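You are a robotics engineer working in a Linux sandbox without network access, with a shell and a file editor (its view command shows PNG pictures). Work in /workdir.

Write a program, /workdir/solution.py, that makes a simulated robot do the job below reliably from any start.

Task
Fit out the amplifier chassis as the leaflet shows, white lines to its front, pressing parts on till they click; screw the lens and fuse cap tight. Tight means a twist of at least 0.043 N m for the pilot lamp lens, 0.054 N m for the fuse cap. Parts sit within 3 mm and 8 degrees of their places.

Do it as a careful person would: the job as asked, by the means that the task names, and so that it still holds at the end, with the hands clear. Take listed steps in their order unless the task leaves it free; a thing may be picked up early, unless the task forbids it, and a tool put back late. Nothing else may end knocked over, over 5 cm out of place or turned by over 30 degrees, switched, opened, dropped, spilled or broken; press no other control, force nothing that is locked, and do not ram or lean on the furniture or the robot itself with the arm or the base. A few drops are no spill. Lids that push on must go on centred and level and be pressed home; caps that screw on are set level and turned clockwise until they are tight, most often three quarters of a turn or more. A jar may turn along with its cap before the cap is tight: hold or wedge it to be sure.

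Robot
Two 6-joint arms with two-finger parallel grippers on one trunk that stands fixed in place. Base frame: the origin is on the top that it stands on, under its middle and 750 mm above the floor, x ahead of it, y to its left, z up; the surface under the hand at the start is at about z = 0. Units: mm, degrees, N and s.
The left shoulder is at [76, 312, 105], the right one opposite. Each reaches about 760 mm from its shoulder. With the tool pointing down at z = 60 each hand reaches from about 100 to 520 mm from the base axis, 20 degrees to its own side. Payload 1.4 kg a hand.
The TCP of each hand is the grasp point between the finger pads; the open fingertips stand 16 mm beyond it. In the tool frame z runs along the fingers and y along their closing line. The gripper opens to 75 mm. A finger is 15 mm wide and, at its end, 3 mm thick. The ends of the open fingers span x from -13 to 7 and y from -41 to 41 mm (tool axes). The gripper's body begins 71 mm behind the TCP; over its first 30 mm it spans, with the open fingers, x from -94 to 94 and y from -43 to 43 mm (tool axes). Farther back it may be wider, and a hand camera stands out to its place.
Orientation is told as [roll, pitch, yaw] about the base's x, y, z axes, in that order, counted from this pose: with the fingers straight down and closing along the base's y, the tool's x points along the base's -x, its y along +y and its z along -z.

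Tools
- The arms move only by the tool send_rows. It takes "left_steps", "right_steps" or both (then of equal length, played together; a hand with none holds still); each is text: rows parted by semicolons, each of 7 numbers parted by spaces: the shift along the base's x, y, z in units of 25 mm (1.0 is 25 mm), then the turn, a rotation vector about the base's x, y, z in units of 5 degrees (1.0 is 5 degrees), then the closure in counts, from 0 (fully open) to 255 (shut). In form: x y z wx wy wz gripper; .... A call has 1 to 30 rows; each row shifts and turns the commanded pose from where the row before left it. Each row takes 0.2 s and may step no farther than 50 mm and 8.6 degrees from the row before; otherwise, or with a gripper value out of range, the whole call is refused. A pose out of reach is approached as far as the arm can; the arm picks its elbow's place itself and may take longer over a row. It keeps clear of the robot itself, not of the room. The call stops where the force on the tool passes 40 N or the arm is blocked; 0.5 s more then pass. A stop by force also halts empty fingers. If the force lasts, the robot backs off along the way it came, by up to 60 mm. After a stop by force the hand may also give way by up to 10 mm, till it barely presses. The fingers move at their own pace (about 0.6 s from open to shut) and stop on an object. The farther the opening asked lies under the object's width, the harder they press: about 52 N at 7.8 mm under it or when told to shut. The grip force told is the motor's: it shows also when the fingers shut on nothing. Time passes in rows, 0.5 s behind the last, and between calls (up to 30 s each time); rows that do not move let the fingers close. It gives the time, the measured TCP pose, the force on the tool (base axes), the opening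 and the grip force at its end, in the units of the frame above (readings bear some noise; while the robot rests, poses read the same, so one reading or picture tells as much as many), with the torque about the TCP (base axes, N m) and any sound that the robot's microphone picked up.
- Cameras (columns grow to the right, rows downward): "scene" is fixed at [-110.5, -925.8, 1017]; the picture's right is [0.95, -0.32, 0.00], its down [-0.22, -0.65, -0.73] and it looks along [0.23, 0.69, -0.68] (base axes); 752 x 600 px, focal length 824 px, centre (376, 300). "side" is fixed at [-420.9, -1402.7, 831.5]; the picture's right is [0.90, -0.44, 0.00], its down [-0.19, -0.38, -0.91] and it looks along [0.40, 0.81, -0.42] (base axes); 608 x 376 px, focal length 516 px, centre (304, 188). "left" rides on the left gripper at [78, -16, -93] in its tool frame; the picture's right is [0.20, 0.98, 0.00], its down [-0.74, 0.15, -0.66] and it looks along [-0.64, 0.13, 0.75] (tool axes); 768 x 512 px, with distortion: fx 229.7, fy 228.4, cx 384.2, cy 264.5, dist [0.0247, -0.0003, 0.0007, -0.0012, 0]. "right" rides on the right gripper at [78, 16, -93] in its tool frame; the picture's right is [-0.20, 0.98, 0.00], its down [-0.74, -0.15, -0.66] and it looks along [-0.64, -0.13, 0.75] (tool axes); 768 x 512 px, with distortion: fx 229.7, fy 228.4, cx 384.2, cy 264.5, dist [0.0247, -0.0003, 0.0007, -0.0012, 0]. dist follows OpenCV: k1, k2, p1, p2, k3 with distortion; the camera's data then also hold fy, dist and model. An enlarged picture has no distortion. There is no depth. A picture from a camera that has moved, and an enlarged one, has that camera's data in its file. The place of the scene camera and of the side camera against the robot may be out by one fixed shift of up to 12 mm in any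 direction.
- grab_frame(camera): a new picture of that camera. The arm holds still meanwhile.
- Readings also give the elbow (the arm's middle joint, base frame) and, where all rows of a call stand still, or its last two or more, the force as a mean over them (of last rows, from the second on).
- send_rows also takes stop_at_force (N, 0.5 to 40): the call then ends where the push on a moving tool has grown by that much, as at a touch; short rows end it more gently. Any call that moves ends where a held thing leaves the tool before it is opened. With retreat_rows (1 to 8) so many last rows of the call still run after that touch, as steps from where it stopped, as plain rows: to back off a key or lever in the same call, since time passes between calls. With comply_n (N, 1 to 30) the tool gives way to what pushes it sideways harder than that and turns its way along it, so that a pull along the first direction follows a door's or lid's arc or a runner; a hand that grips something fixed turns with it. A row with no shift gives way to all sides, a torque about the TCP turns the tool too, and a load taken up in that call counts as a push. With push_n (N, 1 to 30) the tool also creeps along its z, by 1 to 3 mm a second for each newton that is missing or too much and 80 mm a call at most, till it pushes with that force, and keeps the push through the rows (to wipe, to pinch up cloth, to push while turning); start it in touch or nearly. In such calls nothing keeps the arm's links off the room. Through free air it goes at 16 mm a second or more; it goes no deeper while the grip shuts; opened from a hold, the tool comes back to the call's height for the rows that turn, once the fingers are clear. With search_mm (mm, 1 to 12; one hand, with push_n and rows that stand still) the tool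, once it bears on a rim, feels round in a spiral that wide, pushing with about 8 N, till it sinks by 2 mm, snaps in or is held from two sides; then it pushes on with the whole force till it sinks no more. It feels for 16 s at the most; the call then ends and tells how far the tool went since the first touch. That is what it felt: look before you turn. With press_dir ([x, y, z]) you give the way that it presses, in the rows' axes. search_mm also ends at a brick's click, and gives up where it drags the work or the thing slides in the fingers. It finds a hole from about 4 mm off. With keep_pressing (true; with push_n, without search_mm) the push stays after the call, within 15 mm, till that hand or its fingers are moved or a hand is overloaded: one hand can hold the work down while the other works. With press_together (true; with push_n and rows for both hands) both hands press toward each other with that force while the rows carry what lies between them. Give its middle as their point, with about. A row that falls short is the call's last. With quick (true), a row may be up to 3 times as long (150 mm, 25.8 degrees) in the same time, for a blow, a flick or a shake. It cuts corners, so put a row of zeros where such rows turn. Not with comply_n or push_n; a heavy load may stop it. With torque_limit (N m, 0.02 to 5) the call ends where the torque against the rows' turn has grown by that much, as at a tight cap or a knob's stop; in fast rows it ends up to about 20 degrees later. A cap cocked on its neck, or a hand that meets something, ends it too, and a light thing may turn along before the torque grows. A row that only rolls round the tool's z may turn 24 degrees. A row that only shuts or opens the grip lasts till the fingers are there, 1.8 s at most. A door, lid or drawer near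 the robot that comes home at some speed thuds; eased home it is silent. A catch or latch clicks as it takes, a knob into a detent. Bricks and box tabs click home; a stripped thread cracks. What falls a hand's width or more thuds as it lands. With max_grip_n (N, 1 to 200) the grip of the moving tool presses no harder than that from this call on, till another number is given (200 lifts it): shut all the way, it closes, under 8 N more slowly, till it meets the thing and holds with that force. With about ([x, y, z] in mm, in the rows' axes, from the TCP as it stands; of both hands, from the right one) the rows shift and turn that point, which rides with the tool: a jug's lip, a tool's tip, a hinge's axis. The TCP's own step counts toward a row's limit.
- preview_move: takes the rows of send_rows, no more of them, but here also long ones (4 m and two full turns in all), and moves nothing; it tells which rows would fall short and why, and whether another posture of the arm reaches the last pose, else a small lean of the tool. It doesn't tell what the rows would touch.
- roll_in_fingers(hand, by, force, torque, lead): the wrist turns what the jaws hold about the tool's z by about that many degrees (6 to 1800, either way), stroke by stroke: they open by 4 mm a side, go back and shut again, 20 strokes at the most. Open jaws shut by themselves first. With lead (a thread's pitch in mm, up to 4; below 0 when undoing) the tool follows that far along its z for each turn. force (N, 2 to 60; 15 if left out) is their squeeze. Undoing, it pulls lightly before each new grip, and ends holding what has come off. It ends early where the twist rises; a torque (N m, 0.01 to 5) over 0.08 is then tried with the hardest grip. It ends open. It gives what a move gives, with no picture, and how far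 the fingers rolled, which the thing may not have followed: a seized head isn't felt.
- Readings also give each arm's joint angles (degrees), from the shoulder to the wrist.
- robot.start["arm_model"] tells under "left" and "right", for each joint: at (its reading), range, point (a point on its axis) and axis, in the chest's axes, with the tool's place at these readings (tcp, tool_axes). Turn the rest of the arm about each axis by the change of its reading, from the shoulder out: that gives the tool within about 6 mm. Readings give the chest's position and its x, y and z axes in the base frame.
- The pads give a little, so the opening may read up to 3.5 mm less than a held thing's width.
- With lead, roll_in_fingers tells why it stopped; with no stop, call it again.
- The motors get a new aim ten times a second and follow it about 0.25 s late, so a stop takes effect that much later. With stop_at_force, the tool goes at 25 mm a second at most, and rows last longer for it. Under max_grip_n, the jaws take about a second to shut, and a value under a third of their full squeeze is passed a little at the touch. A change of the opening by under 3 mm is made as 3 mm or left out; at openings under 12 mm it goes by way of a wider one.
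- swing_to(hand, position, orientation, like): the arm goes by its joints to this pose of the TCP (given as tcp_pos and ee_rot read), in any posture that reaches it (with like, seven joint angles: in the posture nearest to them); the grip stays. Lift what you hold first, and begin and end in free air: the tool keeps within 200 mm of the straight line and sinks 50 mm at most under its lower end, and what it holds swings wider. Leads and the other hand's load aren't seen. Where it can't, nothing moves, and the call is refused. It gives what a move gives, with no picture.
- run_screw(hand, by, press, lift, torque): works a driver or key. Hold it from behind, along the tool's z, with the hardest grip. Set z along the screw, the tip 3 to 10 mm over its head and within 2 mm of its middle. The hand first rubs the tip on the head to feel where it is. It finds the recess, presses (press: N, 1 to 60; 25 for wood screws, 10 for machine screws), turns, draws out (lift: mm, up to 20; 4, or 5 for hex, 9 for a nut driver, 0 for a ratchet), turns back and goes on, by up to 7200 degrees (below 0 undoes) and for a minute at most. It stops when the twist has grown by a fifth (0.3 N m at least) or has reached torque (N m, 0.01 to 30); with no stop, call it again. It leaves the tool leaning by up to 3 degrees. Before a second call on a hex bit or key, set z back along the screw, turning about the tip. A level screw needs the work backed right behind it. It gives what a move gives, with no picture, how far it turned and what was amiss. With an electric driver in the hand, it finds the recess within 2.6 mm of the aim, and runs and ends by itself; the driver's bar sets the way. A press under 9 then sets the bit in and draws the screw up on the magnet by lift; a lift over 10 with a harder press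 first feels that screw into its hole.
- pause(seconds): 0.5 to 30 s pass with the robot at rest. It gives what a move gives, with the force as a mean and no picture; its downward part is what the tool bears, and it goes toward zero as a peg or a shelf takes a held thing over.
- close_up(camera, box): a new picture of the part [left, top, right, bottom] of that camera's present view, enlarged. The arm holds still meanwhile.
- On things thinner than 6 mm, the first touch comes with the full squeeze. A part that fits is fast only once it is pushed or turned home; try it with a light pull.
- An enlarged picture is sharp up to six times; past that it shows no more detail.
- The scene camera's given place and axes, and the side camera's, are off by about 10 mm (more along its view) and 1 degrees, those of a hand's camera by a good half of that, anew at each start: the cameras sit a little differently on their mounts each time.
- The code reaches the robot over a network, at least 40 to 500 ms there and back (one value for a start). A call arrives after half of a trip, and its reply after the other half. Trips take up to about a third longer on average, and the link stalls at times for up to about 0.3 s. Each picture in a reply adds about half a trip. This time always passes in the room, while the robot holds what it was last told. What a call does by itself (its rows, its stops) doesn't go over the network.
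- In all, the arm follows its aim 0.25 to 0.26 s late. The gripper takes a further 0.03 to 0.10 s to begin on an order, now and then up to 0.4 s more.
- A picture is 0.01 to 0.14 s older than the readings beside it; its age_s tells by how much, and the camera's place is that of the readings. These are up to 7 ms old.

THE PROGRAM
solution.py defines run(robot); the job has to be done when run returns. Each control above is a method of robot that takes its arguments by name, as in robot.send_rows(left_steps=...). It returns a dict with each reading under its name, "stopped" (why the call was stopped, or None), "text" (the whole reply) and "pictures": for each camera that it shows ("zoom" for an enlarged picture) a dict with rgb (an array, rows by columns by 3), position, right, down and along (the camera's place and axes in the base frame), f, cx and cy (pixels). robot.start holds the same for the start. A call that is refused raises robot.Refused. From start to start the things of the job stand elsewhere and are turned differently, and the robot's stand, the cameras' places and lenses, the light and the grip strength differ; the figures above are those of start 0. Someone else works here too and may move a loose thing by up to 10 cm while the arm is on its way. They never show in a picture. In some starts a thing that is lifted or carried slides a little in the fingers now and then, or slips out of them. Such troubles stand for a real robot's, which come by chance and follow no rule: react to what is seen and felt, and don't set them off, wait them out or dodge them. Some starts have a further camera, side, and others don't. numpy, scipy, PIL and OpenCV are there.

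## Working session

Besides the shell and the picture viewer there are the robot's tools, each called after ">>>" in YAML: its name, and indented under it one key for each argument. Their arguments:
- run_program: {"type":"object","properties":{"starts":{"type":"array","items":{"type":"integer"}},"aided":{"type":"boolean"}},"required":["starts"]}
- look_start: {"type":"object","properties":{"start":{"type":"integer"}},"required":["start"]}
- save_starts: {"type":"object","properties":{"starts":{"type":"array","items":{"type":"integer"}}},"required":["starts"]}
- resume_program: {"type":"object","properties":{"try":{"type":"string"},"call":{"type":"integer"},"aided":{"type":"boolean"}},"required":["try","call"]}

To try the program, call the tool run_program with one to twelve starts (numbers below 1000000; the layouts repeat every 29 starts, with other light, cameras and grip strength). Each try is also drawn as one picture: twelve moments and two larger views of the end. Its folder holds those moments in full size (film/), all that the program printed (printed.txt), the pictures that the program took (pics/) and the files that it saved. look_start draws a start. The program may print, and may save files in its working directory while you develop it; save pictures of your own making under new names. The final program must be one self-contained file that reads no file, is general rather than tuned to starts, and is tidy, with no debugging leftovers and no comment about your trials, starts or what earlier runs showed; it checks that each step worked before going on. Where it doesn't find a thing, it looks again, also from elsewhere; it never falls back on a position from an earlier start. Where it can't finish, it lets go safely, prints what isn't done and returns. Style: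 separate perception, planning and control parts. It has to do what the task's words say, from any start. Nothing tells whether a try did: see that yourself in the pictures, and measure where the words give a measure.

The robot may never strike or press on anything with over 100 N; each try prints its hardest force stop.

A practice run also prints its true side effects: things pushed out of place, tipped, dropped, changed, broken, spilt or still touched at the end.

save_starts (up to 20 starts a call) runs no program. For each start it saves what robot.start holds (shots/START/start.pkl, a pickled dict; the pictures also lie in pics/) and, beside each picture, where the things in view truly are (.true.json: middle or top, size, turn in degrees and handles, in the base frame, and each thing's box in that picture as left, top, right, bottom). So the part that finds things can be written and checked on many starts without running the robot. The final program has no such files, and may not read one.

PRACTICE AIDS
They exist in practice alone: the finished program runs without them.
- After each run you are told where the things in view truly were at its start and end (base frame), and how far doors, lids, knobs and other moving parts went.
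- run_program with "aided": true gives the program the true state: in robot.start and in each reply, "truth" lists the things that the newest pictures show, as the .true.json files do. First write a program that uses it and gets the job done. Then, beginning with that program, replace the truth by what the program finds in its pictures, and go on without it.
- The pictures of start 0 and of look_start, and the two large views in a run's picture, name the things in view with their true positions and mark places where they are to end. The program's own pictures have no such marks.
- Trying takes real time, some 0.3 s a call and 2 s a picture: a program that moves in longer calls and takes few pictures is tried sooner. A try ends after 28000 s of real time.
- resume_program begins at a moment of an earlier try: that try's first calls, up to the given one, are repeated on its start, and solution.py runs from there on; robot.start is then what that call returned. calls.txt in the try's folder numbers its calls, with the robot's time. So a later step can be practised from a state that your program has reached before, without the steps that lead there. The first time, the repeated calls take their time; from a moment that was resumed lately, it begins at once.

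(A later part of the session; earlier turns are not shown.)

>>> run_program:
  starts: [300,301,302,303,304,305,306,307,308,309,310,311]
  aided: true

```text
start 300: the program ran to its end; ended at 1003 s after 445 calls; force stops 0; side effects: none; picture: runs/044_start300/film.png
truly, at the start (base frame, mm): mains fuse middle [217.0, 347.0, 25.0], turned -90.0 degrees; power tube middle [284.0, 613.0, 16.0], turned -121.0 degrees; power tube middle [380.0, 480.0, 16.0], turned 13.0 degrees; rectifier tube middle [202.0, 455.0, 24.0], turned 63.0 degrees; filter capacitor middle [229.0, 399.0, 25.0], turned -32.0 degrees; preamp tube middle [287.0, 507.0, 19.0], turned 178.0 degrees; preamp tube middle [236.0, 512.0, 19.0], turned -70.0 degrees; preamp tube middle [270.0, 352.0, 42.0], turned -90.0 degrees; tube shield middle [232.0, -259.0, 21.0], turned -171.0 degrees; tube shield middle [339.0, -287.0, 41.0], turned -90.0 degrees; tube shield middle [339.0, -339.0, 41.0], turned -90.0 degrees; fuse cap middle [135.0, -11.0, 22.0], turned -58.0 degrees; pilot lamp lens middle [339.0, -184.0, 17.0], turned -90.0 degrees; amplifier knob middle [307.0, -139.0, 18.0], turned 155.0 degrees; amplifier knob middle [275.0, -219.0, 18.0], turned 175.0 degrees; amplifier knob middle [320.0, -241.0, 18.0], turned 159.0 degrees
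truly, at the end (base frame, mm): mains fuse middle [216.0, 5.0, 62.0], turned -46.0 degrees; power tube middle [284.0, 613.0, 16.0], turned -121.0 degrees; power tube middle [380.0, 480.0, 16.0], turned 13.0 degrees; rectifier tube middle [202.0, 455.0, 24.0], turned 63.0 degrees; filter capacitor middle [229.0, 399.0, 25.0], turned -32.0 degrees; preamp tube middle [287.0, 507.0, 19.0], turned 178.0 degrees; preamp tube middle [236.0, 512.0, 19.0], turned -70.0 degrees; preamp tube middle [270.0, 352.0, 42.0], turned -90.0 degrees; tube shield middle [232.0, -259.0, 21.0], turned -172.0 degrees; tube shield middle [339.0, -287.0, 41.0], turned -90.0 degrees; tube shield middle [339.0, -339.0, 41.0], turned -90.0 degrees; fuse cap middle [135.0, -11.0, 22.0], turned -58.0 degrees; pilot lamp lens middle [339.0, -184.0, 17.0], turned -90.0 degrees; amplifier knob middle [307.0, -139.0, 18.0], turned 155.0 degrees; amplifier knob middle [194.0, -131.0, 18.0], turned -37.0 degrees; amplifier knob middle [320.0, -241.0, 18.0], turned 159.0 degrees
fuse [((-32, -129, 75), 0)] TIME 426s
black knob [((-54, -138, 69), 98)] RECOVERED 303s
EXC

start 301: the program ran to its end; ended at 969 s after 493 calls; force stops 0; side effects: none; picture: runs/044_start301/film.png
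truly, at the start (base frame, mm): mains fuse middle [217.0, 397.0, 25.0], turned -90.0 degrees; power tube middle [331.0, 517.0, 51.0], turned -65.0 degrees; power tube middle [331.0, 401.0, 51.0], turned -120.0 degrees; rectifier tube middle [281.0, 585.0, 25.0], turned 175.0 degrees; filter capacitor middle [331.0, 459.0, 46.0], turned -110.0 degrees; preamp tube middle [233.0, 521.0, 19.0], turned 164.0 degrees; preamp tube middle [231.0, 577.0, 19.0], turned 152.0 degrees; preamp tube middle [210.0, 431.0, 19.0], turned -73.0 degrees; tube shield middle [339.0, -185.0, 41.0], turned -90.0 degrees; tube shield middle [339.0, -237.0, 41.0], turned -90.0 degrees; tube shield middle [182.0, -311.0, 22.0], turned -3.0 degrees; fuse cap middle [217.0, -87.0, 22.0], turned -90.0 degrees; pilot lamp lens middle [329.0, -79.0, 17.0], turned -112.0 degrees; amplifier knob middle [276.0, -97.0, 18.0], turned -70.0 degrees; amplifier knob middle [225.0, -149.0, 18.0], turned 92.0 degrees; amplifier knob middle [276.0, -193.0, 18.0], turned -80.0 degrees
truly, at the end (base frame, mm): power tube middle [331.0, 517.0, 51.0], turned -65.0 degrees; power tube middle [331.0, 401.0, 51.0], turned -120.0 degrees; rectifier tube middle [281.0, 585.0, 25.0], turned 175.0 degrees; filter capacitor middle [331.0, 459.0, 46.0], turned -110.0 degrees; preamp tube middle [233.0, 521.0, 19.0], turned 164.0 degrees; preamp tube middle [231.0, 577.0, 19.0], turned 152.0 degrees; preamp tube middle [210.0, 431.0, 19.0], turned -73.0 degrees; tube shield middle [339.0, -185.0, 41.0], turned -90.0 degrees; tube shield middle [339.0, -237.0, 41.0], turned -90.0 degrees; tube shield middle [182.0, -311.0, 22.0], turned -3.0 degrees; fuse cap middle [200.0, -74.0, 22.0], turned -92.0 degrees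; pilot lamp lens middle [71.0, 37.0, 8.0], turned -129.0 degrees; amplifier knob middle [236.0, 68.0, 68.0], turned -138.0 degrees; amplifier knob middle [226.0, -151.0, 18.0], turned 90.0 degrees; amplifier knob middle [276.0, -193.0, 18.0], turned -80.0 degrees; amplifier knob middle [236.0, -280.0, 18.0], turned 92.0 degrees
fuse [] TIME 427s
pilot lamp lens [((-188, -113, 8), 0)] no way is found to take a pilot lamp lens 106s
fuse cap [((-59, -225, 22), 0)] RECOVERED 16s
red knob [((-48, -243, 20), 100)] RECOVERED 186s
LEFT [] cpu 218 mem 345 real 1824

start 302: the program ran to its end; ended at 911 s after 480 calls; force stops 0; side effects: none; picture: runs/044_start302/film.png
truly, at the start (base frame, mm): mains fuse middle [217.0, 447.0, 25.0], turned -90.0 degrees; power tube middle [331.0, 567.0, 51.0], turned -65.0 degrees; power tube middle [331.0, 451.0, 51.0], turned -120.0 degrees; rectifier tube middle [331.0, 625.0, 56.0], turned -75.0 degrees; filter capacitor middle [331.0, 509.0, 46.0], turned -110.0 degrees; preamp tube middle [226.0, 545.0, 19.0], turned -34.0 degrees; preamp tube middle [238.0, 499.0, 19.0], turned -171.0 degrees; preamp tube middle [223.0, 642.0, 19.0], turned -95.0 degrees; tube shield middle [339.0, -135.0, 41.0], turned -90.0 degrees; tube shield middle [339.0, -187.0, 41.0], turned -90.0 degrees; tube shield middle [219.0, -268.0, 20.0], turned -8.0 degrees; fuse cap middle [210.0, -222.0, 22.0], turned 25.0 degrees; pilot lamp lens middle [339.0, -84.0, 17.0], turned -90.0 degrees; amplifier knob middle [292.0, -33.0, 18.0], turned 35.0 degrees; amplifier knob middle [239.0, -101.0, 18.0], turned -29.0 degrees; amplifier knob middle [276.0, -143.0, 18.0], turned -80.0 degrees
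truly, at the end (base frame, mm): mains fuse middle [200.0, 40.0, 75.0], turned 157.0 degrees; power tube middle [331.0, 567.0, 51.0], turned -65.0 degrees; power tube middle [331.0, 451.0, 51.0], turned -120.0 degrees; rectifier tube middle [331.0, 625.0, 56.0], turned -75.0 degrees; filter capacitor middle [331.0, 509.0, 46.0], turned -110.0 degrees; preamp tube middle [224.0, 547.0, 19.0], turned 142.0 degrees; preamp tube middle [235.0, 498.0, 19.0], turned -172.0 degrees; preamp tube middle [222.0, 637.0, 19.0], turned -98.0 degrees; tube shield middle [339.0, -135.0, 41.0], turned -90.0 degrees; tube shield middle [339.0, -187.0, 41.0], turned -90.0 degrees; tube shield middle [219.0, -268.0, 20.0], turned -8.0 degrees; fuse cap middle [199.0, -51.0, 22.0], turned -55.0 degrees; pilot lamp lens middle [223.0, -29.0, 17.0], turned 41.0 degrees; amplifier knob middle [254.0, -43.0, 18.0], turned -151.0 degrees; amplifier knob middle [159.0, 568.0, 18.0], turned -143.0 degrees; amplifier knob middle [276.0, -143.0, 18.0], turned -80.0 degrees
fuse [((-33, 174, 62), 90)] FITTED (array([ -59., -160.,   75.]), 67.0, 0) 147s
fuse cap [((-68, -250, 19), 90)] RECOVERED 53s
red knob [((-38, -280, 18), 0)] RECOVERED 53s
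black knob [((-5, -57, 69), 98)] RECOVERED 122s
pilot lamp lens [((-36, -229, 17), 139)] TIME 295s
LEFT [] cpu 229 mem 335 real 1911

start 303: the program ran to its end; ended at 823 s after 451 calls; force stops 0; side effects: none; picture: runs/044_start303/film.png
truly, at the start (base frame, mm): power tube middle [207.0, 532.0, 25.0], turned 146.0 degrees; power tube middle [231.0, 722.0, 16.0], turned -93.0 degrees; rectifier tube middle [273.0, 623.0, 25.0], turned 57.0 degrees; filter capacitor middle [216.0, 582.0, 25.0], turned -131.0 degrees; preamp tube middle [215.0, 487.0, 19.0], turned -79.0 degrees; preamp tube middle [270.0, 502.0, 42.0], turned -90.0 degrees; preamp tube middle [286.0, 415.0, 19.0], turned -85.0 degrees; tube shield middle [339.0, -135.0, 41.0], turned -90.0 degrees; tube shield middle [339.0, -187.0, 41.0], turned -90.0 degrees; tube shield middle [339.0, -239.0, 41.0], turned -90.0 degrees; fuse cap middle [193.0, -223.0, 22.0], turned 5.0 degrees; pilot lamp lens middle [339.0, -84.0, 17.0], turned -90.0 degrees; amplifier knob middle [276.0, -47.0, 18.0], turned -70.0 degrees; amplifier knob middle [276.0, -95.0, 18.0], turned -125.0 degrees; amplifier knob middle [276.0, -143.0, 18.0], turned -80.0 degrees; amplifier knob middle [257.0, -195.0, 18.0], turned 112.0 degrees
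truly, at the end (base frame, mm): power tube middle [210.0, 537.0, 25.0], turned 65.0 degrees; power tube middle [231.0, 722.0, 16.0], turned -93.0 degrees; rectifier tube middle [271.0, 625.0, 24.0], turned 136.0 degrees; filter capacitor middle [225.0, 583.0, 25.0], turned 8.0 degrees; preamp tube middle [216.0, 482.0, 19.0], turned -84.0 degrees; preamp tube middle [270.0, 502.0, 42.0], turned -90.0 degrees; preamp tube middle [286.0, 411.0, 19.0], turned -88.0 degrees; tube shield middle [339.0, -135.0, 41.0], turned -90.0 degrees; tube shield middle [339.0, -187.0, 41.0], turned -90.0 degrees; tube shield middle [339.0, -239.0, 41.0], turned -90.0 degrees; fuse cap middle [193.0, -223.0, 22.0], turned 5.0 degrees; pilot lamp lens middle [200.0, 108.0, 76.0], turned 85.0 degrees; amplifier knob middle [296.0, 376.0, 68.0], turned 16.0 degrees; amplifier knob middle [222.0, -78.0, 18.0], turned -125.0 degrees; amplifier knob middle [276.0, -143.0, 18.0], turned -80.0 degrees; amplifier knob middle [257.0, -195.0, 18.0], turned 112.0 degrees
fuse [((-101, -60, 25), 0)] FITTED (array([ -59., -161.,   75.]), 24.0, 0) 171s
red knob [((-30, -260, 19), 98)] RECOVERED 155s
black knob [((-37, -278, 18), 0)] RECOVERED 22s
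pilot lamp lens [((-1, -61, 67), 180)] TIME 248s
LEFT [] cpu 131 mem 330 real 1974

start 304: the program ran to its end; ended at 805 s after 392 calls; force stops 0; side effects: none; picture: runs/044_start304/film.png
truly, at the start (base frame, mm): mains fuse middle [217.0, 397.0, 25.0], turned -90.0 degrees; power tube middle [331.0, 517.0, 51.0], turned -65.0 degrees; power tube middle [331.0, 401.0, 51.0], turned -120.0 degrees; rectifier tube middle [331.0, 575.0, 56.0], turned -75.0 degrees; filter capacitor middle [258.0, 555.0, 27.0], turned 36.0 degrees; preamp tube middle [209.0, 557.0, 19.0], turned -41.0 degrees; preamp tube middle [236.0, 425.0, 19.0], turned -162.0 degrees; preamp tube middle [201.0, 470.0, 19.0], turned -179.0 degrees; tube shield middle [339.0, -185.0, 41.0], turned -90.0 degrees; tube shield middle [232.0, -276.0, 21.0], turned -116.0 degrees; tube shield middle [181.0, -174.0, 21.0], turned -112.0 degrees; fuse cap middle [143.0, 17.0, 22.0], turned 122.0 degrees; pilot lamp lens middle [339.0, -134.0, 17.0], turned -90.0 degrees; amplifier knob middle [295.0, -91.0, 18.0], turned 128.0 degrees; amplifier knob middle [276.0, -145.0, 18.0], turned -125.0 degrees; amplifier knob middle [276.0, -193.0, 18.0], turned -80.0 degrees
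truly, at the end (base frame, mm): mains fuse middle [231.0, 82.0, 75.0], turned -90.0 degrees; power tube middle [331.0, 517.0, 51.0], turned -65.0 degrees; power tube middle [331.0, 401.0, 51.0], turned -120.0 degrees; rectifier tube middle [331.0, 575.0, 56.0], turned -75.0 degrees; filter capacitor middle [273.0, 562.0, 25.0], turned 23.0 degrees; preamp tube middle [209.0, 557.0, 19.0], turned -41.0 degrees; preamp tube middle [236.0, 425.0, 19.0], turned -162.0 degrees; preamp tube middle [201.0, 470.0, 19.0], turned -179.0 degrees; tube shield middle [348.0, -148.0, 31.0], turned -35.0 degrees; tube shield middle [232.0, -276.0, 21.0], turned -116.0 degrees; tube shield middle [181.0, -174.0, 21.0], turned -112.0 degrees; fuse cap middle [165.0, -102.0, 22.0], turned 32.0 degrees; pilot lamp lens middle [339.0, -134.0, 17.0], turned -90.0 degrees; amplifier knob middle [161.0, -22.0, 18.0], turned -152.0 degrees; amplifier knob middle [221.0, -127.0, 18.0], turned -126.0 degrees; amplifier knob middle [276.0, -193.0, 18.0], turned -80.0 degrees
fuse [((-28, -69, 75), 0)] TIME 323s
black knob [((-38, -277, 18), 0)] RECOVERED 25s
pilot lamp lens ? the right arm is held up 7s
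fuse cap [((-85, -222, 19), 89)] RECOVERED 104s
red knob [((-98, -172, 18), 0)] no way is found to take a red knob 78s
LEFT [] cpu 281 mem 322 real 1680

start 305: the program ran to its end; ended at 838 s after 443 calls; force stops 0; side effects: none; picture: runs/044_start305/film.png
truly, at the start (base frame, mm): power tube middle [331.0, 417.0, 51.0], turned -65.0 degrees; power tube middle [226.0, 477.0, 25.0], turned -164.0 degrees; rectifier tube middle [230.0, 363.0, 24.0], turned -35.0 degrees; filter capacitor middle [201.0, 426.0, 25.0], turned 127.0 degrees; preamp tube middle [296.0, 364.0, 19.0], turned -179.0 degrees; preamp tube middle [282.0, 467.0, 19.0], turned -122.0 degrees; preamp tube middle [270.0, 302.0, 42.0], turned -90.0 degrees; tube shield middle [283.0, -291.0, 21.0], turned -156.0 degrees; tube shield middle [331.0, -364.0, 21.0], turned -99.0 degrees; tube shield middle [185.0, -289.0, 21.0], turned -133.0 degrees; fuse cap middle [154.0, -199.0, 22.0], turned -165.0 degrees; pilot lamp lens middle [339.0, -234.0, 17.0], turned -90.0 degrees; amplifier knob middle [328.0, -183.0, 18.0], turned 107.0 degrees; amplifier knob middle [224.0, -179.0, 18.0], turned -25.0 degrees; amplifier knob middle [225.0, -341.0, 18.0], turned -120.0 degrees; amplifier knob middle [276.0, -341.0, 18.0], turned -50.0 degrees
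truly, at the end (base frame, mm): mains fuse middle [200.0, -110.0, 75.0], turned -33.0 degrees; power tube middle [331.0, 417.0, 51.0], turned -65.0 degrees; power tube middle [226.0, 477.0, 25.0], turned -164.0 degrees; rectifier tube middle [230.0, 363.0, 24.0], turned -30.0 degrees; filter capacitor middle [201.0, 426.0, 25.0], turned 127.0 degrees; preamp tube middle [296.0, 364.0, 19.0], turned -179.0 degrees; preamp tube middle [282.0, 467.0, 19.0], turned -123.0 degrees; preamp tube middle [270.0, 302.0, 42.0], turned -90.0 degrees; tube shield middle [283.0, -291.0, 21.0], turned -156.0 degrees; tube shield middle [331.0, -364.0, 21.0], turned -99.0 degrees; tube shield middle [185.0, -289.0, 21.0], turned -133.0 degrees; fuse cap middle [232.0, -28.0, 72.0], turned -165.0 degrees; pilot lamp lens middle [242.0, -233.0, 17.0], turned -109.0 degrees; amplifier knob middle [328.0, -183.0, 18.0], turned 107.0 degrees; amplifier knob middle [89.0, -119.0, 9.0], turned -135.0 degrees; amplifier knob middle [225.0, -341.0, 18.0], turned -120.0 degrees
fuse [((-63, -134, 62), 90)] FITTED (array([ -59., -160.,   75.]), -123.0, 180) 144s
pilot lamp lens [((-17, -283, 17), 0)] RECOVERED 19s
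fuse cap [((-27, -78, 72), 0)] RECOVERED 19s
red knob [((-35, -229, 18), 0)] FITTED (array([ -35., -229.,   18.]), -115.0, 0) 77s
black knob [((-100, -171, 18), 0)] the black knob could not be fitted 286s
LEFT [] cpu 119 mem 339 real 1648

start 306: the program ran to its end; ended at 844 s after 465 calls; force stops 0; side effects: none; picture: runs/044_start306/film.png
truly, at the start (base frame, mm): mains fuse middle [217.0, 347.0, 25.0], turned -90.0 degrees; power tube middle [269.0, 608.0, 16.0], turned -111.0 degrees; power tube middle [331.0, 351.0, 51.0], turned -120.0 degrees; rectifier tube middle [207.0, 454.0, 25.0], turned -88.0 degrees; filter capacitor middle [331.0, 409.0, 46.0], turned -110.0 degrees; preamp tube middle [270.0, 452.0, 42.0], turned -90.0 degrees; preamp tube middle [346.0, 619.0, 10.0], turned -87.0 degrees; preamp tube middle [264.0, 507.0, 19.0], turned 83.0 degrees; tube shield middle [339.0, -235.0, 41.0], turned -90.0 degrees; tube shield middle [277.0, -241.0, 21.0], turned -86.0 degrees; tube shield middle [215.0, -231.0, 21.0], turned 127.0 degrees; fuse cap middle [148.0, -27.0, 22.0], turned -116.0 degrees; pilot lamp lens middle [339.0, -184.0, 17.0], turned -90.0 degrees; amplifier knob middle [225.0, -139.0, 18.0], turned -153.0 degrees; amplifier knob middle [276.0, -195.0, 18.0], turned -125.0 degrees; amplifier knob middle [276.0, -295.0, 18.0], turned -51.0 degrees
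truly, at the end (base frame, mm): mains fuse middle [200.0, -60.0, 75.0], turned 56.0 degrees; power tube middle [269.0, 608.0, 16.0], turned -111.0 degrees; power tube middle [331.0, 351.0, 51.0], turned -120.0 degrees; rectifier tube middle [207.0, 454.0, 25.0], turned -88.0 degrees; filter capacitor middle [331.0, 409.0, 46.0], turned -110.0 degrees; preamp tube middle [270.0, 452.0, 42.0], turned -90.0 degrees; preamp tube middle [346.0, 619.0, 10.0], turned -87.0 degrees; preamp tube middle [264.0, 507.0, 19.0], turned 83.0 degrees; tube shield middle [339.0, -235.0, 41.0], turned -90.0 degrees; tube shield middle [277.0, -241.0, 21.0], turned -86.0 degrees; tube shield middle [215.0, -231.0, 21.0], turned 127.0 degrees; fuse cap middle [227.0, 29.0, 72.0], turned -116.0 degrees; pilot lamp lens middle [221.0, -2.0, 68.0], turned -148.0 degrees; amplifier knob middle [159.0, 519.0, 18.0], turned 19.0 degrees; amplifier knob middle [239.0, -26.0, 68.0], turned 27.0 degrees; amplifier knob middle [276.0, -295.0, 18.0], turned -51.0 degrees
fuse [((-60, 317, 12), 90)] FITTED (array([ -59., -160.,   75.]), -34.0, 180) 71s
fuse cap [((-32, -71, 72), 0)] RECOVERED 22s
red knob [((-36, -271, 18), 180)] RECOVERED 131s
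black knob [((-149, -195, 10), 98)] RECOVERED 97s
pilot lamp lens [((-59, -143, 68), 90)] TIME 263s
LEFT [] cpu 189 mem 322 real 1954

start 307: the program ran to its end; ended at 791 s after 378 calls; force stops 0; side effects: none; picture: runs/044_start307/film.png
truly, at the start (base frame, mm): mains fuse middle [217.0, 347.0, 25.0], turned -90.0 degrees; power tube middle [247.0, 627.0, 15.0], turned -78.0 degrees; power tube middle [370.0, 348.0, 15.0], turned 13.0 degrees; rectifier tube middle [331.0, 525.0, 56.0], turned -75.0 degrees; filter capacitor middle [331.0, 409.0, 46.0], turned -110.0 degrees; preamp tube middle [270.0, 452.0, 42.0], turned -90.0 degrees; preamp tube middle [228.0, 407.0, 19.0], turned -24.0 degrees; preamp tube middle [249.0, 489.0, 19.0], turned 70.0 degrees; tube shield middle [339.0, -235.0, 41.0], turned -90.0 degrees; tube shield middle [339.0, -287.0, 41.0], turned -90.0 degrees; tube shield middle [161.0, -137.0, 21.0], turned -93.0 degrees; fuse cap middle [234.0, -352.0, 22.0], turned 150.0 degrees; pilot lamp lens middle [339.0, -184.0, 17.0], turned -90.0 degrees; amplifier knob middle [239.0, -152.0, 18.0], turned -164.0 degrees; amplifier knob middle [276.0, -195.0, 18.0], turned -125.0 degrees; amplifier knob middle [225.0, -243.0, 18.0], turned 64.0 degrees
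truly, at the end (base frame, mm): mains fuse middle [200.0, -60.0, 75.0], turned 75.0 degrees; power tube middle [247.0, 627.0, 15.0], turned -78.0 degrees; power tube middle [370.0, 348.0, 15.0], turned 13.0 degrees; rectifier tube middle [331.0, 525.0, 56.0], turned -75.0 degrees; filter capacitor middle [331.0, 409.0, 46.0], turned -110.0 degrees; preamp tube middle [270.0, 452.0, 42.0], turned -90.0 degrees; preamp tube middle [228.0, 407.0, 19.0], turned -24.0 degrees; preamp tube middle [249.0, 489.0, 19.0], turned 70.0 degrees; tube shield middle [339.0, -235.0, 41.0], turned -90.0 degrees; tube shield middle [339.0, -287.0, 41.0], turned -90.0 degrees; tube shield middle [161.0, -137.0, 21.0], turned -93.0 degrees; fuse cap middle [225.0, -95.0, 72.0], turned 71.0 degrees; pilot lamp lens middle [159.0, -76.0, 17.0], turned -88.0 degrees; amplifier knob middle [230.0, 22.0, 68.0], turned -165.0 degrees; amplifier knob middle [173.0, 457.0, 18.0], turned 12.0 degrees; amplifier knob middle [225.0, -243.0, 18.0], turned 64.0 degrees
fuse [((-35, -80, 75), 0)] FITTED (array([ -59., -160.,   75.]), -15.0, 0) 242s
red knob [((-29, -78, 68), 0)] RECOVERED 17s
black knob [((49, -302, 19), 98)] RECOVERED 158s
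pilot lamp lens [((-100, -176, 17), 0)] RECOVERED 49s
fuse cap [((-34, -195, 72), 0)] RECOVERED 19s
LEFT [] cpu 134 mem 343 real 1551

start 308: the program ran to its end; ended at 662 s after 340 calls; force stops 0; side effects: none; picture: runs/044_start308/film.png
truly, at the start (base frame, mm): mains fuse middle [217.0, 397.0, 25.0], turned -90.0 degrees; power tube middle [331.0, 517.0, 51.0], turned -65.0 degrees; power tube middle [254.0, 574.0, 25.0], turned 3.0 degrees; rectifier tube middle [331.0, 575.0, 56.0], turned -75.0 degrees; filter capacitor middle [331.0, 459.0, 46.0], turned -110.0 degrees; preamp tube middle [207.0, 435.0, 19.0], turned -42.0 degrees; preamp tube middle [220.0, 516.0, 19.0], turned 17.0 degrees; preamp tube middle [309.0, 397.0, 37.0], turned 137.0 degrees; tube shield middle [339.0, -185.0, 41.0], turned -90.0 degrees; tube shield middle [339.0, -237.0, 41.0], turned -90.0 degrees; tube shield middle [366.0, -307.0, 18.0], turned 111.0 degrees; fuse cap middle [188.0, -131.0, 22.0], turned -105.0 degrees; pilot lamp lens middle [263.0, -88.0, 17.0], turned -40.0 degrees; amplifier knob middle [323.0, -88.0, 18.0], turned -13.0 degrees; amplifier knob middle [228.0, -155.0, 18.0], turned -13.0 degrees; amplifier knob middle [223.0, -229.0, 18.0], turned -94.0 degrees
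truly, at the end (base frame, mm): mains fuse middle [148.0, 444.0, 25.0], turned -61.0 degrees; power tube middle [331.0, 517.0, 51.0], turned -65.0 degrees; power tube middle [254.0, 574.0, 25.0], turned 3.0 degrees; rectifier tube middle [331.0, 575.0, 56.0], turned -75.0 degrees; filter capacitor middle [331.0, 459.0, 46.0], turned -110.0 degrees; preamp tube middle [207.0, 435.0, 19.0], turned -42.0 degrees; preamp tube middle [221.0, 516.0, 19.0], turned 17.0 degrees; preamp tube middle [309.0, 397.0, 37.0], turned 137.0 degrees; tube shield middle [339.0, -185.0, 41.0], turned -90.0 degrees; tube shield middle [339.0, -237.0, 41.0], turned -90.0 degrees; tube shield middle [366.0, -307.0, 17.0], turned 115.0 degrees; fuse cap middle [225.0, 18.0, 72.0], turned -105.0 degrees; pilot lamp lens middle [161.0, -17.0, 17.0], turned -43.0 degrees; amplifier knob middle [323.0, -88.0, 18.0], turned -13.0 degrees; amplifier knob middle [159.0, 493.0, 18.0], turned 91.0 degrees; amplifier knob middle [223.0, -229.0, 18.0], turned -94.0 degrees
fuse ? nowhere to let fall 10s
black knob [((-16, -278, 19), 98)] RECOVERED 94s
pilot lamp lens [((-98, -167, 17), 0)] no way is found to take a pilot lamp lens 80s
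fuse cap [((-34, -132, 72), 0)] RECOVERED 25s
red knob [((64, -238, 18), 0)] FITTED (array([-100.,  343.,   18.]), 1.0, 0) 182s
LEFT [] cpu 147 mem 339 real 1422

start 309: the program ran to its end; ended at 741 s after 401 calls; force stops 0; side effects: none; picture: runs/044_start309/film.png
truly, at the start (base frame, mm): power tube middle [209.0, 491.0, 25.0], turned -27.0 degrees; power tube middle [331.0, 451.0, 51.0], turned -120.0 degrees; rectifier tube middle [204.0, 586.0, 25.0], turned -71.0 degrees; filter capacitor middle [323.0, 706.0, 16.0], turned 90.0 degrees; preamp tube middle [260.0, 584.0, 19.0], turned 87.0 degrees; preamp tube middle [293.0, 614.0, 19.0], turned -157.0 degrees; preamp tube middle [270.0, 452.0, 42.0], turned -90.0 degrees; tube shield middle [339.0, -135.0, 41.0], turned -90.0 degrees; tube shield middle [226.0, -199.0, 21.0], turned -33.0 degrees; tube shield middle [325.0, -276.0, 12.0], turned 90.0 degrees; fuse cap middle [147.0, 81.0, 22.0], turned -71.0 degrees; pilot lamp lens middle [328.0, -72.0, 17.0], turned 171.0 degrees; amplifier knob middle [276.0, -47.0, 18.0], turned -70.0 degrees; amplifier knob middle [266.0, -114.0, 18.0], turned -35.0 degrees; amplifier knob middle [220.0, -127.0, 18.0], turned -22.0 degrees; amplifier knob middle [289.0, -189.0, 18.0], turned 110.0 degrees
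truly, at the end (base frame, mm): power tube middle [212.0, 496.0, 25.0], turned 54.0 degrees; power tube middle [331.0, 451.0, 51.0], turned -120.0 degrees; rectifier tube middle [208.0, 587.0, 25.0], turned 9.0 degrees; filter capacitor middle [323.0, 706.0, 16.0], turned 90.0 degrees; preamp tube middle [260.0, 584.0, 19.0], turned 87.0 degrees; preamp tube middle [293.0, 614.0, 19.0], turned -157.0 degrees; preamp tube middle [270.0, 452.0, 42.0], turned -90.0 degrees; tube shield middle [339.0, -135.0, 41.0], turned -90.0 degrees; tube shield middle [226.0, -199.0, 21.0], turned -33.0 degrees; tube shield middle [325.0, -276.0, 12.0], turned 90.0 degrees; fuse cap middle [163.0, -84.0, 22.0], turned -93.0 degrees; pilot lamp lens middle [187.0, 99.0, 67.0], turned -165.0 degrees; amplifier knob middle [213.0, -45.0, 18.0], turned -68.0 degrees; amplifier knob middle [266.0, -114.0, 18.0], turned -35.0 degrees; amplifier knob middle [220.0, -127.0, 18.0], turned -22.0 degrees; amplifier knob middle [289.0, -189.0, 18.0], turned 110.0 degrees
fuse ? nowhere to let fall 9s
pilot lamp lens [((-87, -257, 17), 139)] TIME 250s
fuse cap [((-197, -172, 10), 89)] RECOVERED 170s
red knob [((-57, -140, 69), 98)] RECOVERED 57s
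LEFT [] cpu 135 mem 341 real 1756

start 310: the program ran to its end; ended at 985 s after 510 calls; force stops 0; side effects: none; picture: runs/044_start310/film.png
truly, at the start (base frame, mm): mains fuse middle [217.0, 447.0, 25.0], turned -90.0 degrees; power tube middle [397.0, 682.0, 16.0], turned 0.0 degrees; power tube middle [331.0, 451.0, 51.0], turned -120.0 degrees; rectifier tube middle [204.0, 489.0, 25.0], turned 46.0 degrees; filter capacitor middle [331.0, 509.0, 46.0], turned -110.0 degrees; preamp tube middle [275.0, 636.0, 19.0], turned 84.0 degrees; preamp tube middle [270.0, 502.0, 42.0], turned -90.0 degrees; preamp tube middle [236.0, 587.0, 19.0], turned -44.0 degrees; tube shield middle [339.0, -135.0, 41.0], turned -90.0 degrees; tube shield middle [222.0, -215.0, 21.0], turned 52.0 degrees; tube shield middle [173.0, -250.0, 21.0], turned 70.0 degrees; fuse cap middle [213.0, -62.0, 22.0], turned -93.0 degrees; pilot lamp lens middle [309.0, -61.0, 17.0], turned 46.0 degrees; amplifier knob middle [230.0, -107.0, 18.0], turned 78.0 degrees; amplifier knob middle [267.0, -27.0, 18.0], turned 10.0 degrees; amplifier knob middle [330.0, -195.0, 18.0], turned 115.0 degrees
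truly, at the end (base frame, mm): mains fuse middle [171.0, 371.0, 25.0], turned -90.0 degrees; power tube middle [397.0, 682.0, 16.0], turned 0.0 degrees; power tube middle [331.0, 451.0, 51.0], turned -120.0 degrees; rectifier tube middle [206.0, 487.0, 25.0], turned -35.0 degrees; filter capacitor middle [331.0, 509.0, 46.0], turned -110.0 degrees; preamp tube middle [272.0, 641.0, 19.0], turned 117.0 degrees; preamp tube middle [270.0, 502.0, 42.0], turned -90.0 degrees; preamp tube middle [238.0, 582.0, 19.0], turned -68.0 degrees; tube shield middle [339.0, -135.0, 41.0], turned -90.0 degrees; tube shield middle [222.0, -215.0, 21.0], turned 52.0 degrees; tube shield middle [173.0, -250.0, 21.0], turned 70.0 degrees; fuse cap middle [165.0, -44.0, 22.0], turned -122.0 degrees; pilot lamp lens middle [245.0, -80.0, 17.0], turned -153.0 degrees; amplifier knob middle [213.0, 60.0, 68.0], turned 130.0 degrees; amplifier knob middle [267.0, -27.0, 18.0], turned 10.0 degrees; amplifier knob middle [330.0, -195.0, 18.0], turned 115.0 degrees
fuse [((-88, 171, 25), 0)] TIME 359s
fuse cap [((-100, -174, 22), 0)] RECOVERED 82s
red knob [((-46, -140, 68), 0)] RECOVERED 26s
black knob [((-60, -222, 18), 0)] RECOVERED 24s
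pilot lamp lens [] TIME 230s
LEFT [] cpu 259 mem 332 real 1907

start 311: the program ran to its end; ended at 1023 s after 605 calls; force stops 0; side effects: none; picture: runs/044_start311/film.png
truly, at the start (base frame, mm): mains fuse middle [217.0, 447.0, 25.0], turned -90.0 degrees; power tube middle [331.0, 567.0, 51.0], turned -65.0 degrees; power tube middle [331.0, 451.0, 51.0], turned -120.0 degrees; rectifier tube middle [331.0, 625.0, 56.0], turned -75.0 degrees; filter capacitor middle [331.0, 509.0, 46.0], turned -110.0 degrees; preamp tube middle [226.0, 601.0, 19.0], turned -36.0 degrees; preamp tube middle [270.0, 502.0, 42.0], turned -90.0 degrees; preamp tube middle [221.0, 554.0, 19.0], turned -14.0 degrees; tube shield middle [225.0, -179.0, 21.0], turned 127.0 degrees; tube shield middle [319.0, -221.0, 21.0], turned 84.0 degrees; tube shield middle [202.0, -249.0, 21.0], turned 126.0 degrees; fuse cap middle [167.0, -107.0, 22.0], turned -143.0 degrees; pilot lamp lens middle [339.0, -84.0, 17.0], turned -90.0 degrees; amplifier knob middle [276.0, -47.0, 18.0], turned -70.0 degrees; amplifier knob middle [321.0, -37.0, 18.0], turned -82.0 degrees; amplifier knob middle [296.0, -141.0, 18.0], turned 19.0 degrees
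truly, at the end (base frame, mm): mains fuse middle [220.0, -12.0, 12.0], turned -59.0 degrees; power tube middle [331.0, 567.0, 51.0], turned -65.0 degrees; power tube middle [331.0, 451.0, 51.0], turned -120.0 degrees; rectifier tube middle [331.0, 625.0, 56.0], turned -75.0 degrees; filter capacitor middle [331.0, 509.0, 46.0], turned -110.0 degrees; preamp tube middle [230.0, 598.0, 19.0], turned -43.0 degrees; preamp tube middle [270.0, 502.0, 42.0], turned -90.0 degrees; preamp tube middle [226.0, 552.0, 19.0], turned -32.0 degrees; tube shield middle [225.0, -179.0, 21.0], turned 127.0 degrees; tube shield middle [319.0, -221.0, 21.0], turned 84.0 degrees; tube shield middle [202.0, -249.0, 21.0], turned 126.0 degrees; fuse cap middle [167.0, -107.0, 22.0], turned -143.0 degrees; pilot lamp lens middle [110.0, -59.0, 8.0], turned 74.0 degrees; amplifier knob middle [164.0, 568.0, 18.0], turned -16.0 degrees; amplifier knob middle [297.0, 375.0, 68.0], turned 25.0 degrees; amplifier knob middle [296.0, -141.0, 18.0], turned 19.0 degrees
fuse [((-57, -223, 25), 0)] TIME 398s
red knob [((-103, -176, 18), 0)] RECOVERED 92s
black knob [((-10, -154, 69), 98)] RECOVERED 85s
pilot lamp lens [] TIME 236s
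LEFT [] cpu 178 mem 324 real 1906
```

```bash
cd /workdir; cp bak/solution_v18.py solution.py; tail -12 runs/044_start300/log.txt | cut -c1-200; for s in 300 304; do echo == $s; grep -n -A42 "LET FALL fuse \[" runs/044_start$s/log.txt | grep -v -E "glide|get_clear|release" | cut -c1-190 | head -40; done
```

```text
                            ~^^^^^^^^^^^^
  File "solution.py", line 3269, in _
    n=H.calls; r=old(arm,T,*a); d=(inv(T)@arm.tool)[:3,3]
                 ~~~^^^^^^^^^^
  File "solution.py", line 2360, in close_in
    near = blend(T, self.tool, min(last / (pose_gap(T, self.tool)[0] + 1e-6), 0.6))
                                           ~~~~~~~~^^^^^^^^^^^^^^
  File "solution.py", line 107, in pose_gap
    return norm(A[:3, 3] - B[:3, 3]), norm(rotvec(A[:3, :3] @ B[:3, :3].T))
                ~^^^^^^^
TypeError: 'NoneType' object is not subscriptable

== 300
31:  92   172 LET FALL fuse [ -34.4 -128.3 116.9] t0.1 | err [-1.4 -0.3 -0.1] t0
33-  94   174  SEARCH fuse [-34.4 -128.3 116.9]
34-  98   183  searched True ['fuse [ -78.6 -163.5 62.3] t90.0']
36-  99   187 FELL [((-32, -129, 75), 0)]
37-  99   187 SEAT fuse holder fuse cpu 47 mem 345 real 388
38-  99   187  TAKE right park c55.2 [-78.6 -163.5 62.3] t90 lean78 h14 gap6 tool19>12 to [33. -393.9 12.1] t90
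39- 102   194   again #19 cam0.6 True moved 6.4 like 0.44 fuse [ -80.7 -157.5 62.9] t90.0
42- 105   200     settle 0.9/0.2 > 0.9/0.2 in 0
44- 107   203   grip moved [-1.7 -0.1 2. ] foot[-79.2 -173.4 62.9] t90.0 F[-1.9 0.3 3.1] Mz0.00 gap0.0 g41 aim[2.6 1.1 -3.9]
46- 108   204 PRINT fuse: the fingers did not close on the fuse
49- 110   209  TAKE right SEAT c18.5 [-80.7 -157.5 62.9] t90 lean45 h31 gap6 tool45>45 to [-59. -160. 66.] t0
50- 113   214   again #20 unplaced cam0.0 False moved 0.0 like -0.00 fuse [ -80.7 -157.5 62.9] t90.0
51- 113   214  SEARCH fuse [-80.7 -157.5 62.9]
52- 116   220  searched True ['fuse [ -79.2 -163.6 62.6] t90.0']
53- 116   220   replan
54- 116   220  SEARCH fuse [-80.7 -157.5 62.9]
55- 122   227  searched True ['fuse [-78.4 -23.7 62.3] t90.0']
56- 122   227  TAKE right park c53.4 [-78.4 -23.7 62.3] t90 lean78 h20 gap6 tool12>12 to [-19. -245. 12.1] t90
57- 125   237   again #24 cam0.2 False moved 0.0 like 0.02 fuse [-78.4 -23.7 62.3] t90.0
58- 125   237  SEARCH fuse [-78.4 -23.7 62.3]
59- 128   248    crept 1.5/0.2
60- 129   248  searched True ['fuse [-78.5 66.4 66.3] t104.5']
61- 129   248   replan
62- 129   248  TAKE left park c54.0 [-78.5 66.4 66.3] t105 lean105 h19 gap6 tool0>15 to [-81.1 422. 12.1] t90
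63- 132   258   again #26 cam0.1 True moved 5.1 like 0.54 fuse [-78.8 70.6 63.4] t90.0
64- 132   258   replan
65- 132   258  TAKE right SEAT c20.5 [-78.8 70.6 63.4] t90 lean45 h33 gap6 tool45>45 to [-59. -160. 66.] t0
66- 135   272    crept 1.5/0.4
67- 135   272    model moved [-1.3 1.1 0.8]
68- 136   272   again #27 cam0.1 False moved 0.0 like 0.05 fuse [-78.8 70.6 63.4] t90.0
69- 136   272  SEARCH fuse [-78.8 70.6 63.4]
70- 140   283  searched True ['fuse [-79.4 22.8 62.4] t90.0']
71- 140   283   replan
72- 140   283  TAKE right SEAT c19.4 [-79.4 22.8 62.4] t90 lean45 h33 gap6 tool45>45 to [-59. -160. 66.] t0
73- 144   294   again #29 cam0.1 True moved 3.4 like 0.55 fuse [-81.4 23.7 65.1] t99.8
== 304
30:  92   166 LET FALL fuse [-28.8 -69.5 138.3] t0.4 | err [-1.8 -1.5 0.3] t0
32-  94   168  SEARCH fuse [-28.8 -69.5 138.3]
33-  97   170  searched True ['fuse [-77.9 18.1 62.5] t90.0']
35-  98   173 FELL [((-28, -69, 75), 0)]
36-  98   173 SEAT fuse holder fuse cpu 46 mem 322 real 375
37-  98   173  TAKE right SEAT c20.6 [-77.9 18.1 62.5] t90 lean45 h33 gap6 tool45>45 to [-59. -160. 66.] t0
38- 102   186    model moved [2.1 3.1 4.7]
39- 103   186   again #19 cam0.2 True moved 7.7 like 0.56 fuse [-80.3 24.9 65.2] t101.0
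40- 103   186   replan
41- 103   186  TAKE left park c52.6 [-80.3 24.9 65.2] t101 lean90 h16 gap6 tool11>0 to [-103. -231.1 12.1] t90
42- 107   202   again #20 cam0.3 True moved 5.4 like 0.51 fuse [-78.9 20.7 62.1] t90.0
45- 110   207     settle 1.3/0.4 > 1.3/0.4 in 0
47- 112   210   grip moved [1.8 -0.2 0. ] foot[-79. 36.7 62.1] t90.0 F[-0.7 -0.9 3.9] Mz-0.02 gap0.0 g42 aim[-3. 1. -3.5]
49- 113   211 PRINT fuse: the fingers did not close on the fuse
52- 115   216  TAKE left park c58.5 [-78.9 20.7 62.1] t90 lean90 h23 gap6 tool0>0 to [-103. -231.1 12.1] t90
53- 118   220   again #21 cam0.2 True moved 5.6 like 0.40 fuse [-78.8 26.3 62.5] t90.0
56- 121   224     settle 0.3/0.2 > 0.3/0.2 in 0
58- 123   227   grip moved [0.6 -0.2 -0.2] foot[-78.7 42.3 62.5] t90.0 F[0.1 -0.6 3. ] Mz-0.01 gap0.0 g44 aim[-0.8 0.4 -3.2]
60- 124   228 PRINT fuse: the fingers did not close on the fuse
63- 126   233  SEARCH fuse [-28.8 -69.5 138.3]
64- 135   243   again #24 cam0.5 True moved 2.5 like 0.43 fuse [ -79.1 -164.1 64.4] t96.1
65- 135   243  searched True ['fuse [ -79.1 -164.1 64.4] t96.1']
66- 135   243  TAKE right SEAT c18.5 [-79.1 -164.1 64.4] t96 lean45 h30 gap6 tool51>45 to [-59. -160. 66.] t0
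67- 139   254   again #25 unplaced cam0.0 False moved 0.0 like -0.18 fuse [ -79.1 -164.1 64.4] t96.1
68- 139   254  SEARCH fuse [-79.1 -164.1 64.4]
69- 142   260  searched True ['fuse [ -79.1 -164. 62.5] t90.0']
70- 142   260   replan
71- 142   260  TAKE right SEAT c19.0 [-79.1 -164. 62.5] t90 lean45 h33 gap6 tool45>45 to [-59. -160. 66.] t0
72- 145   268   again #27 unplaced cam0.0 False moved 0.0 like 0.04 fuse [ -79.1 -164. 62.5] t90.0
```

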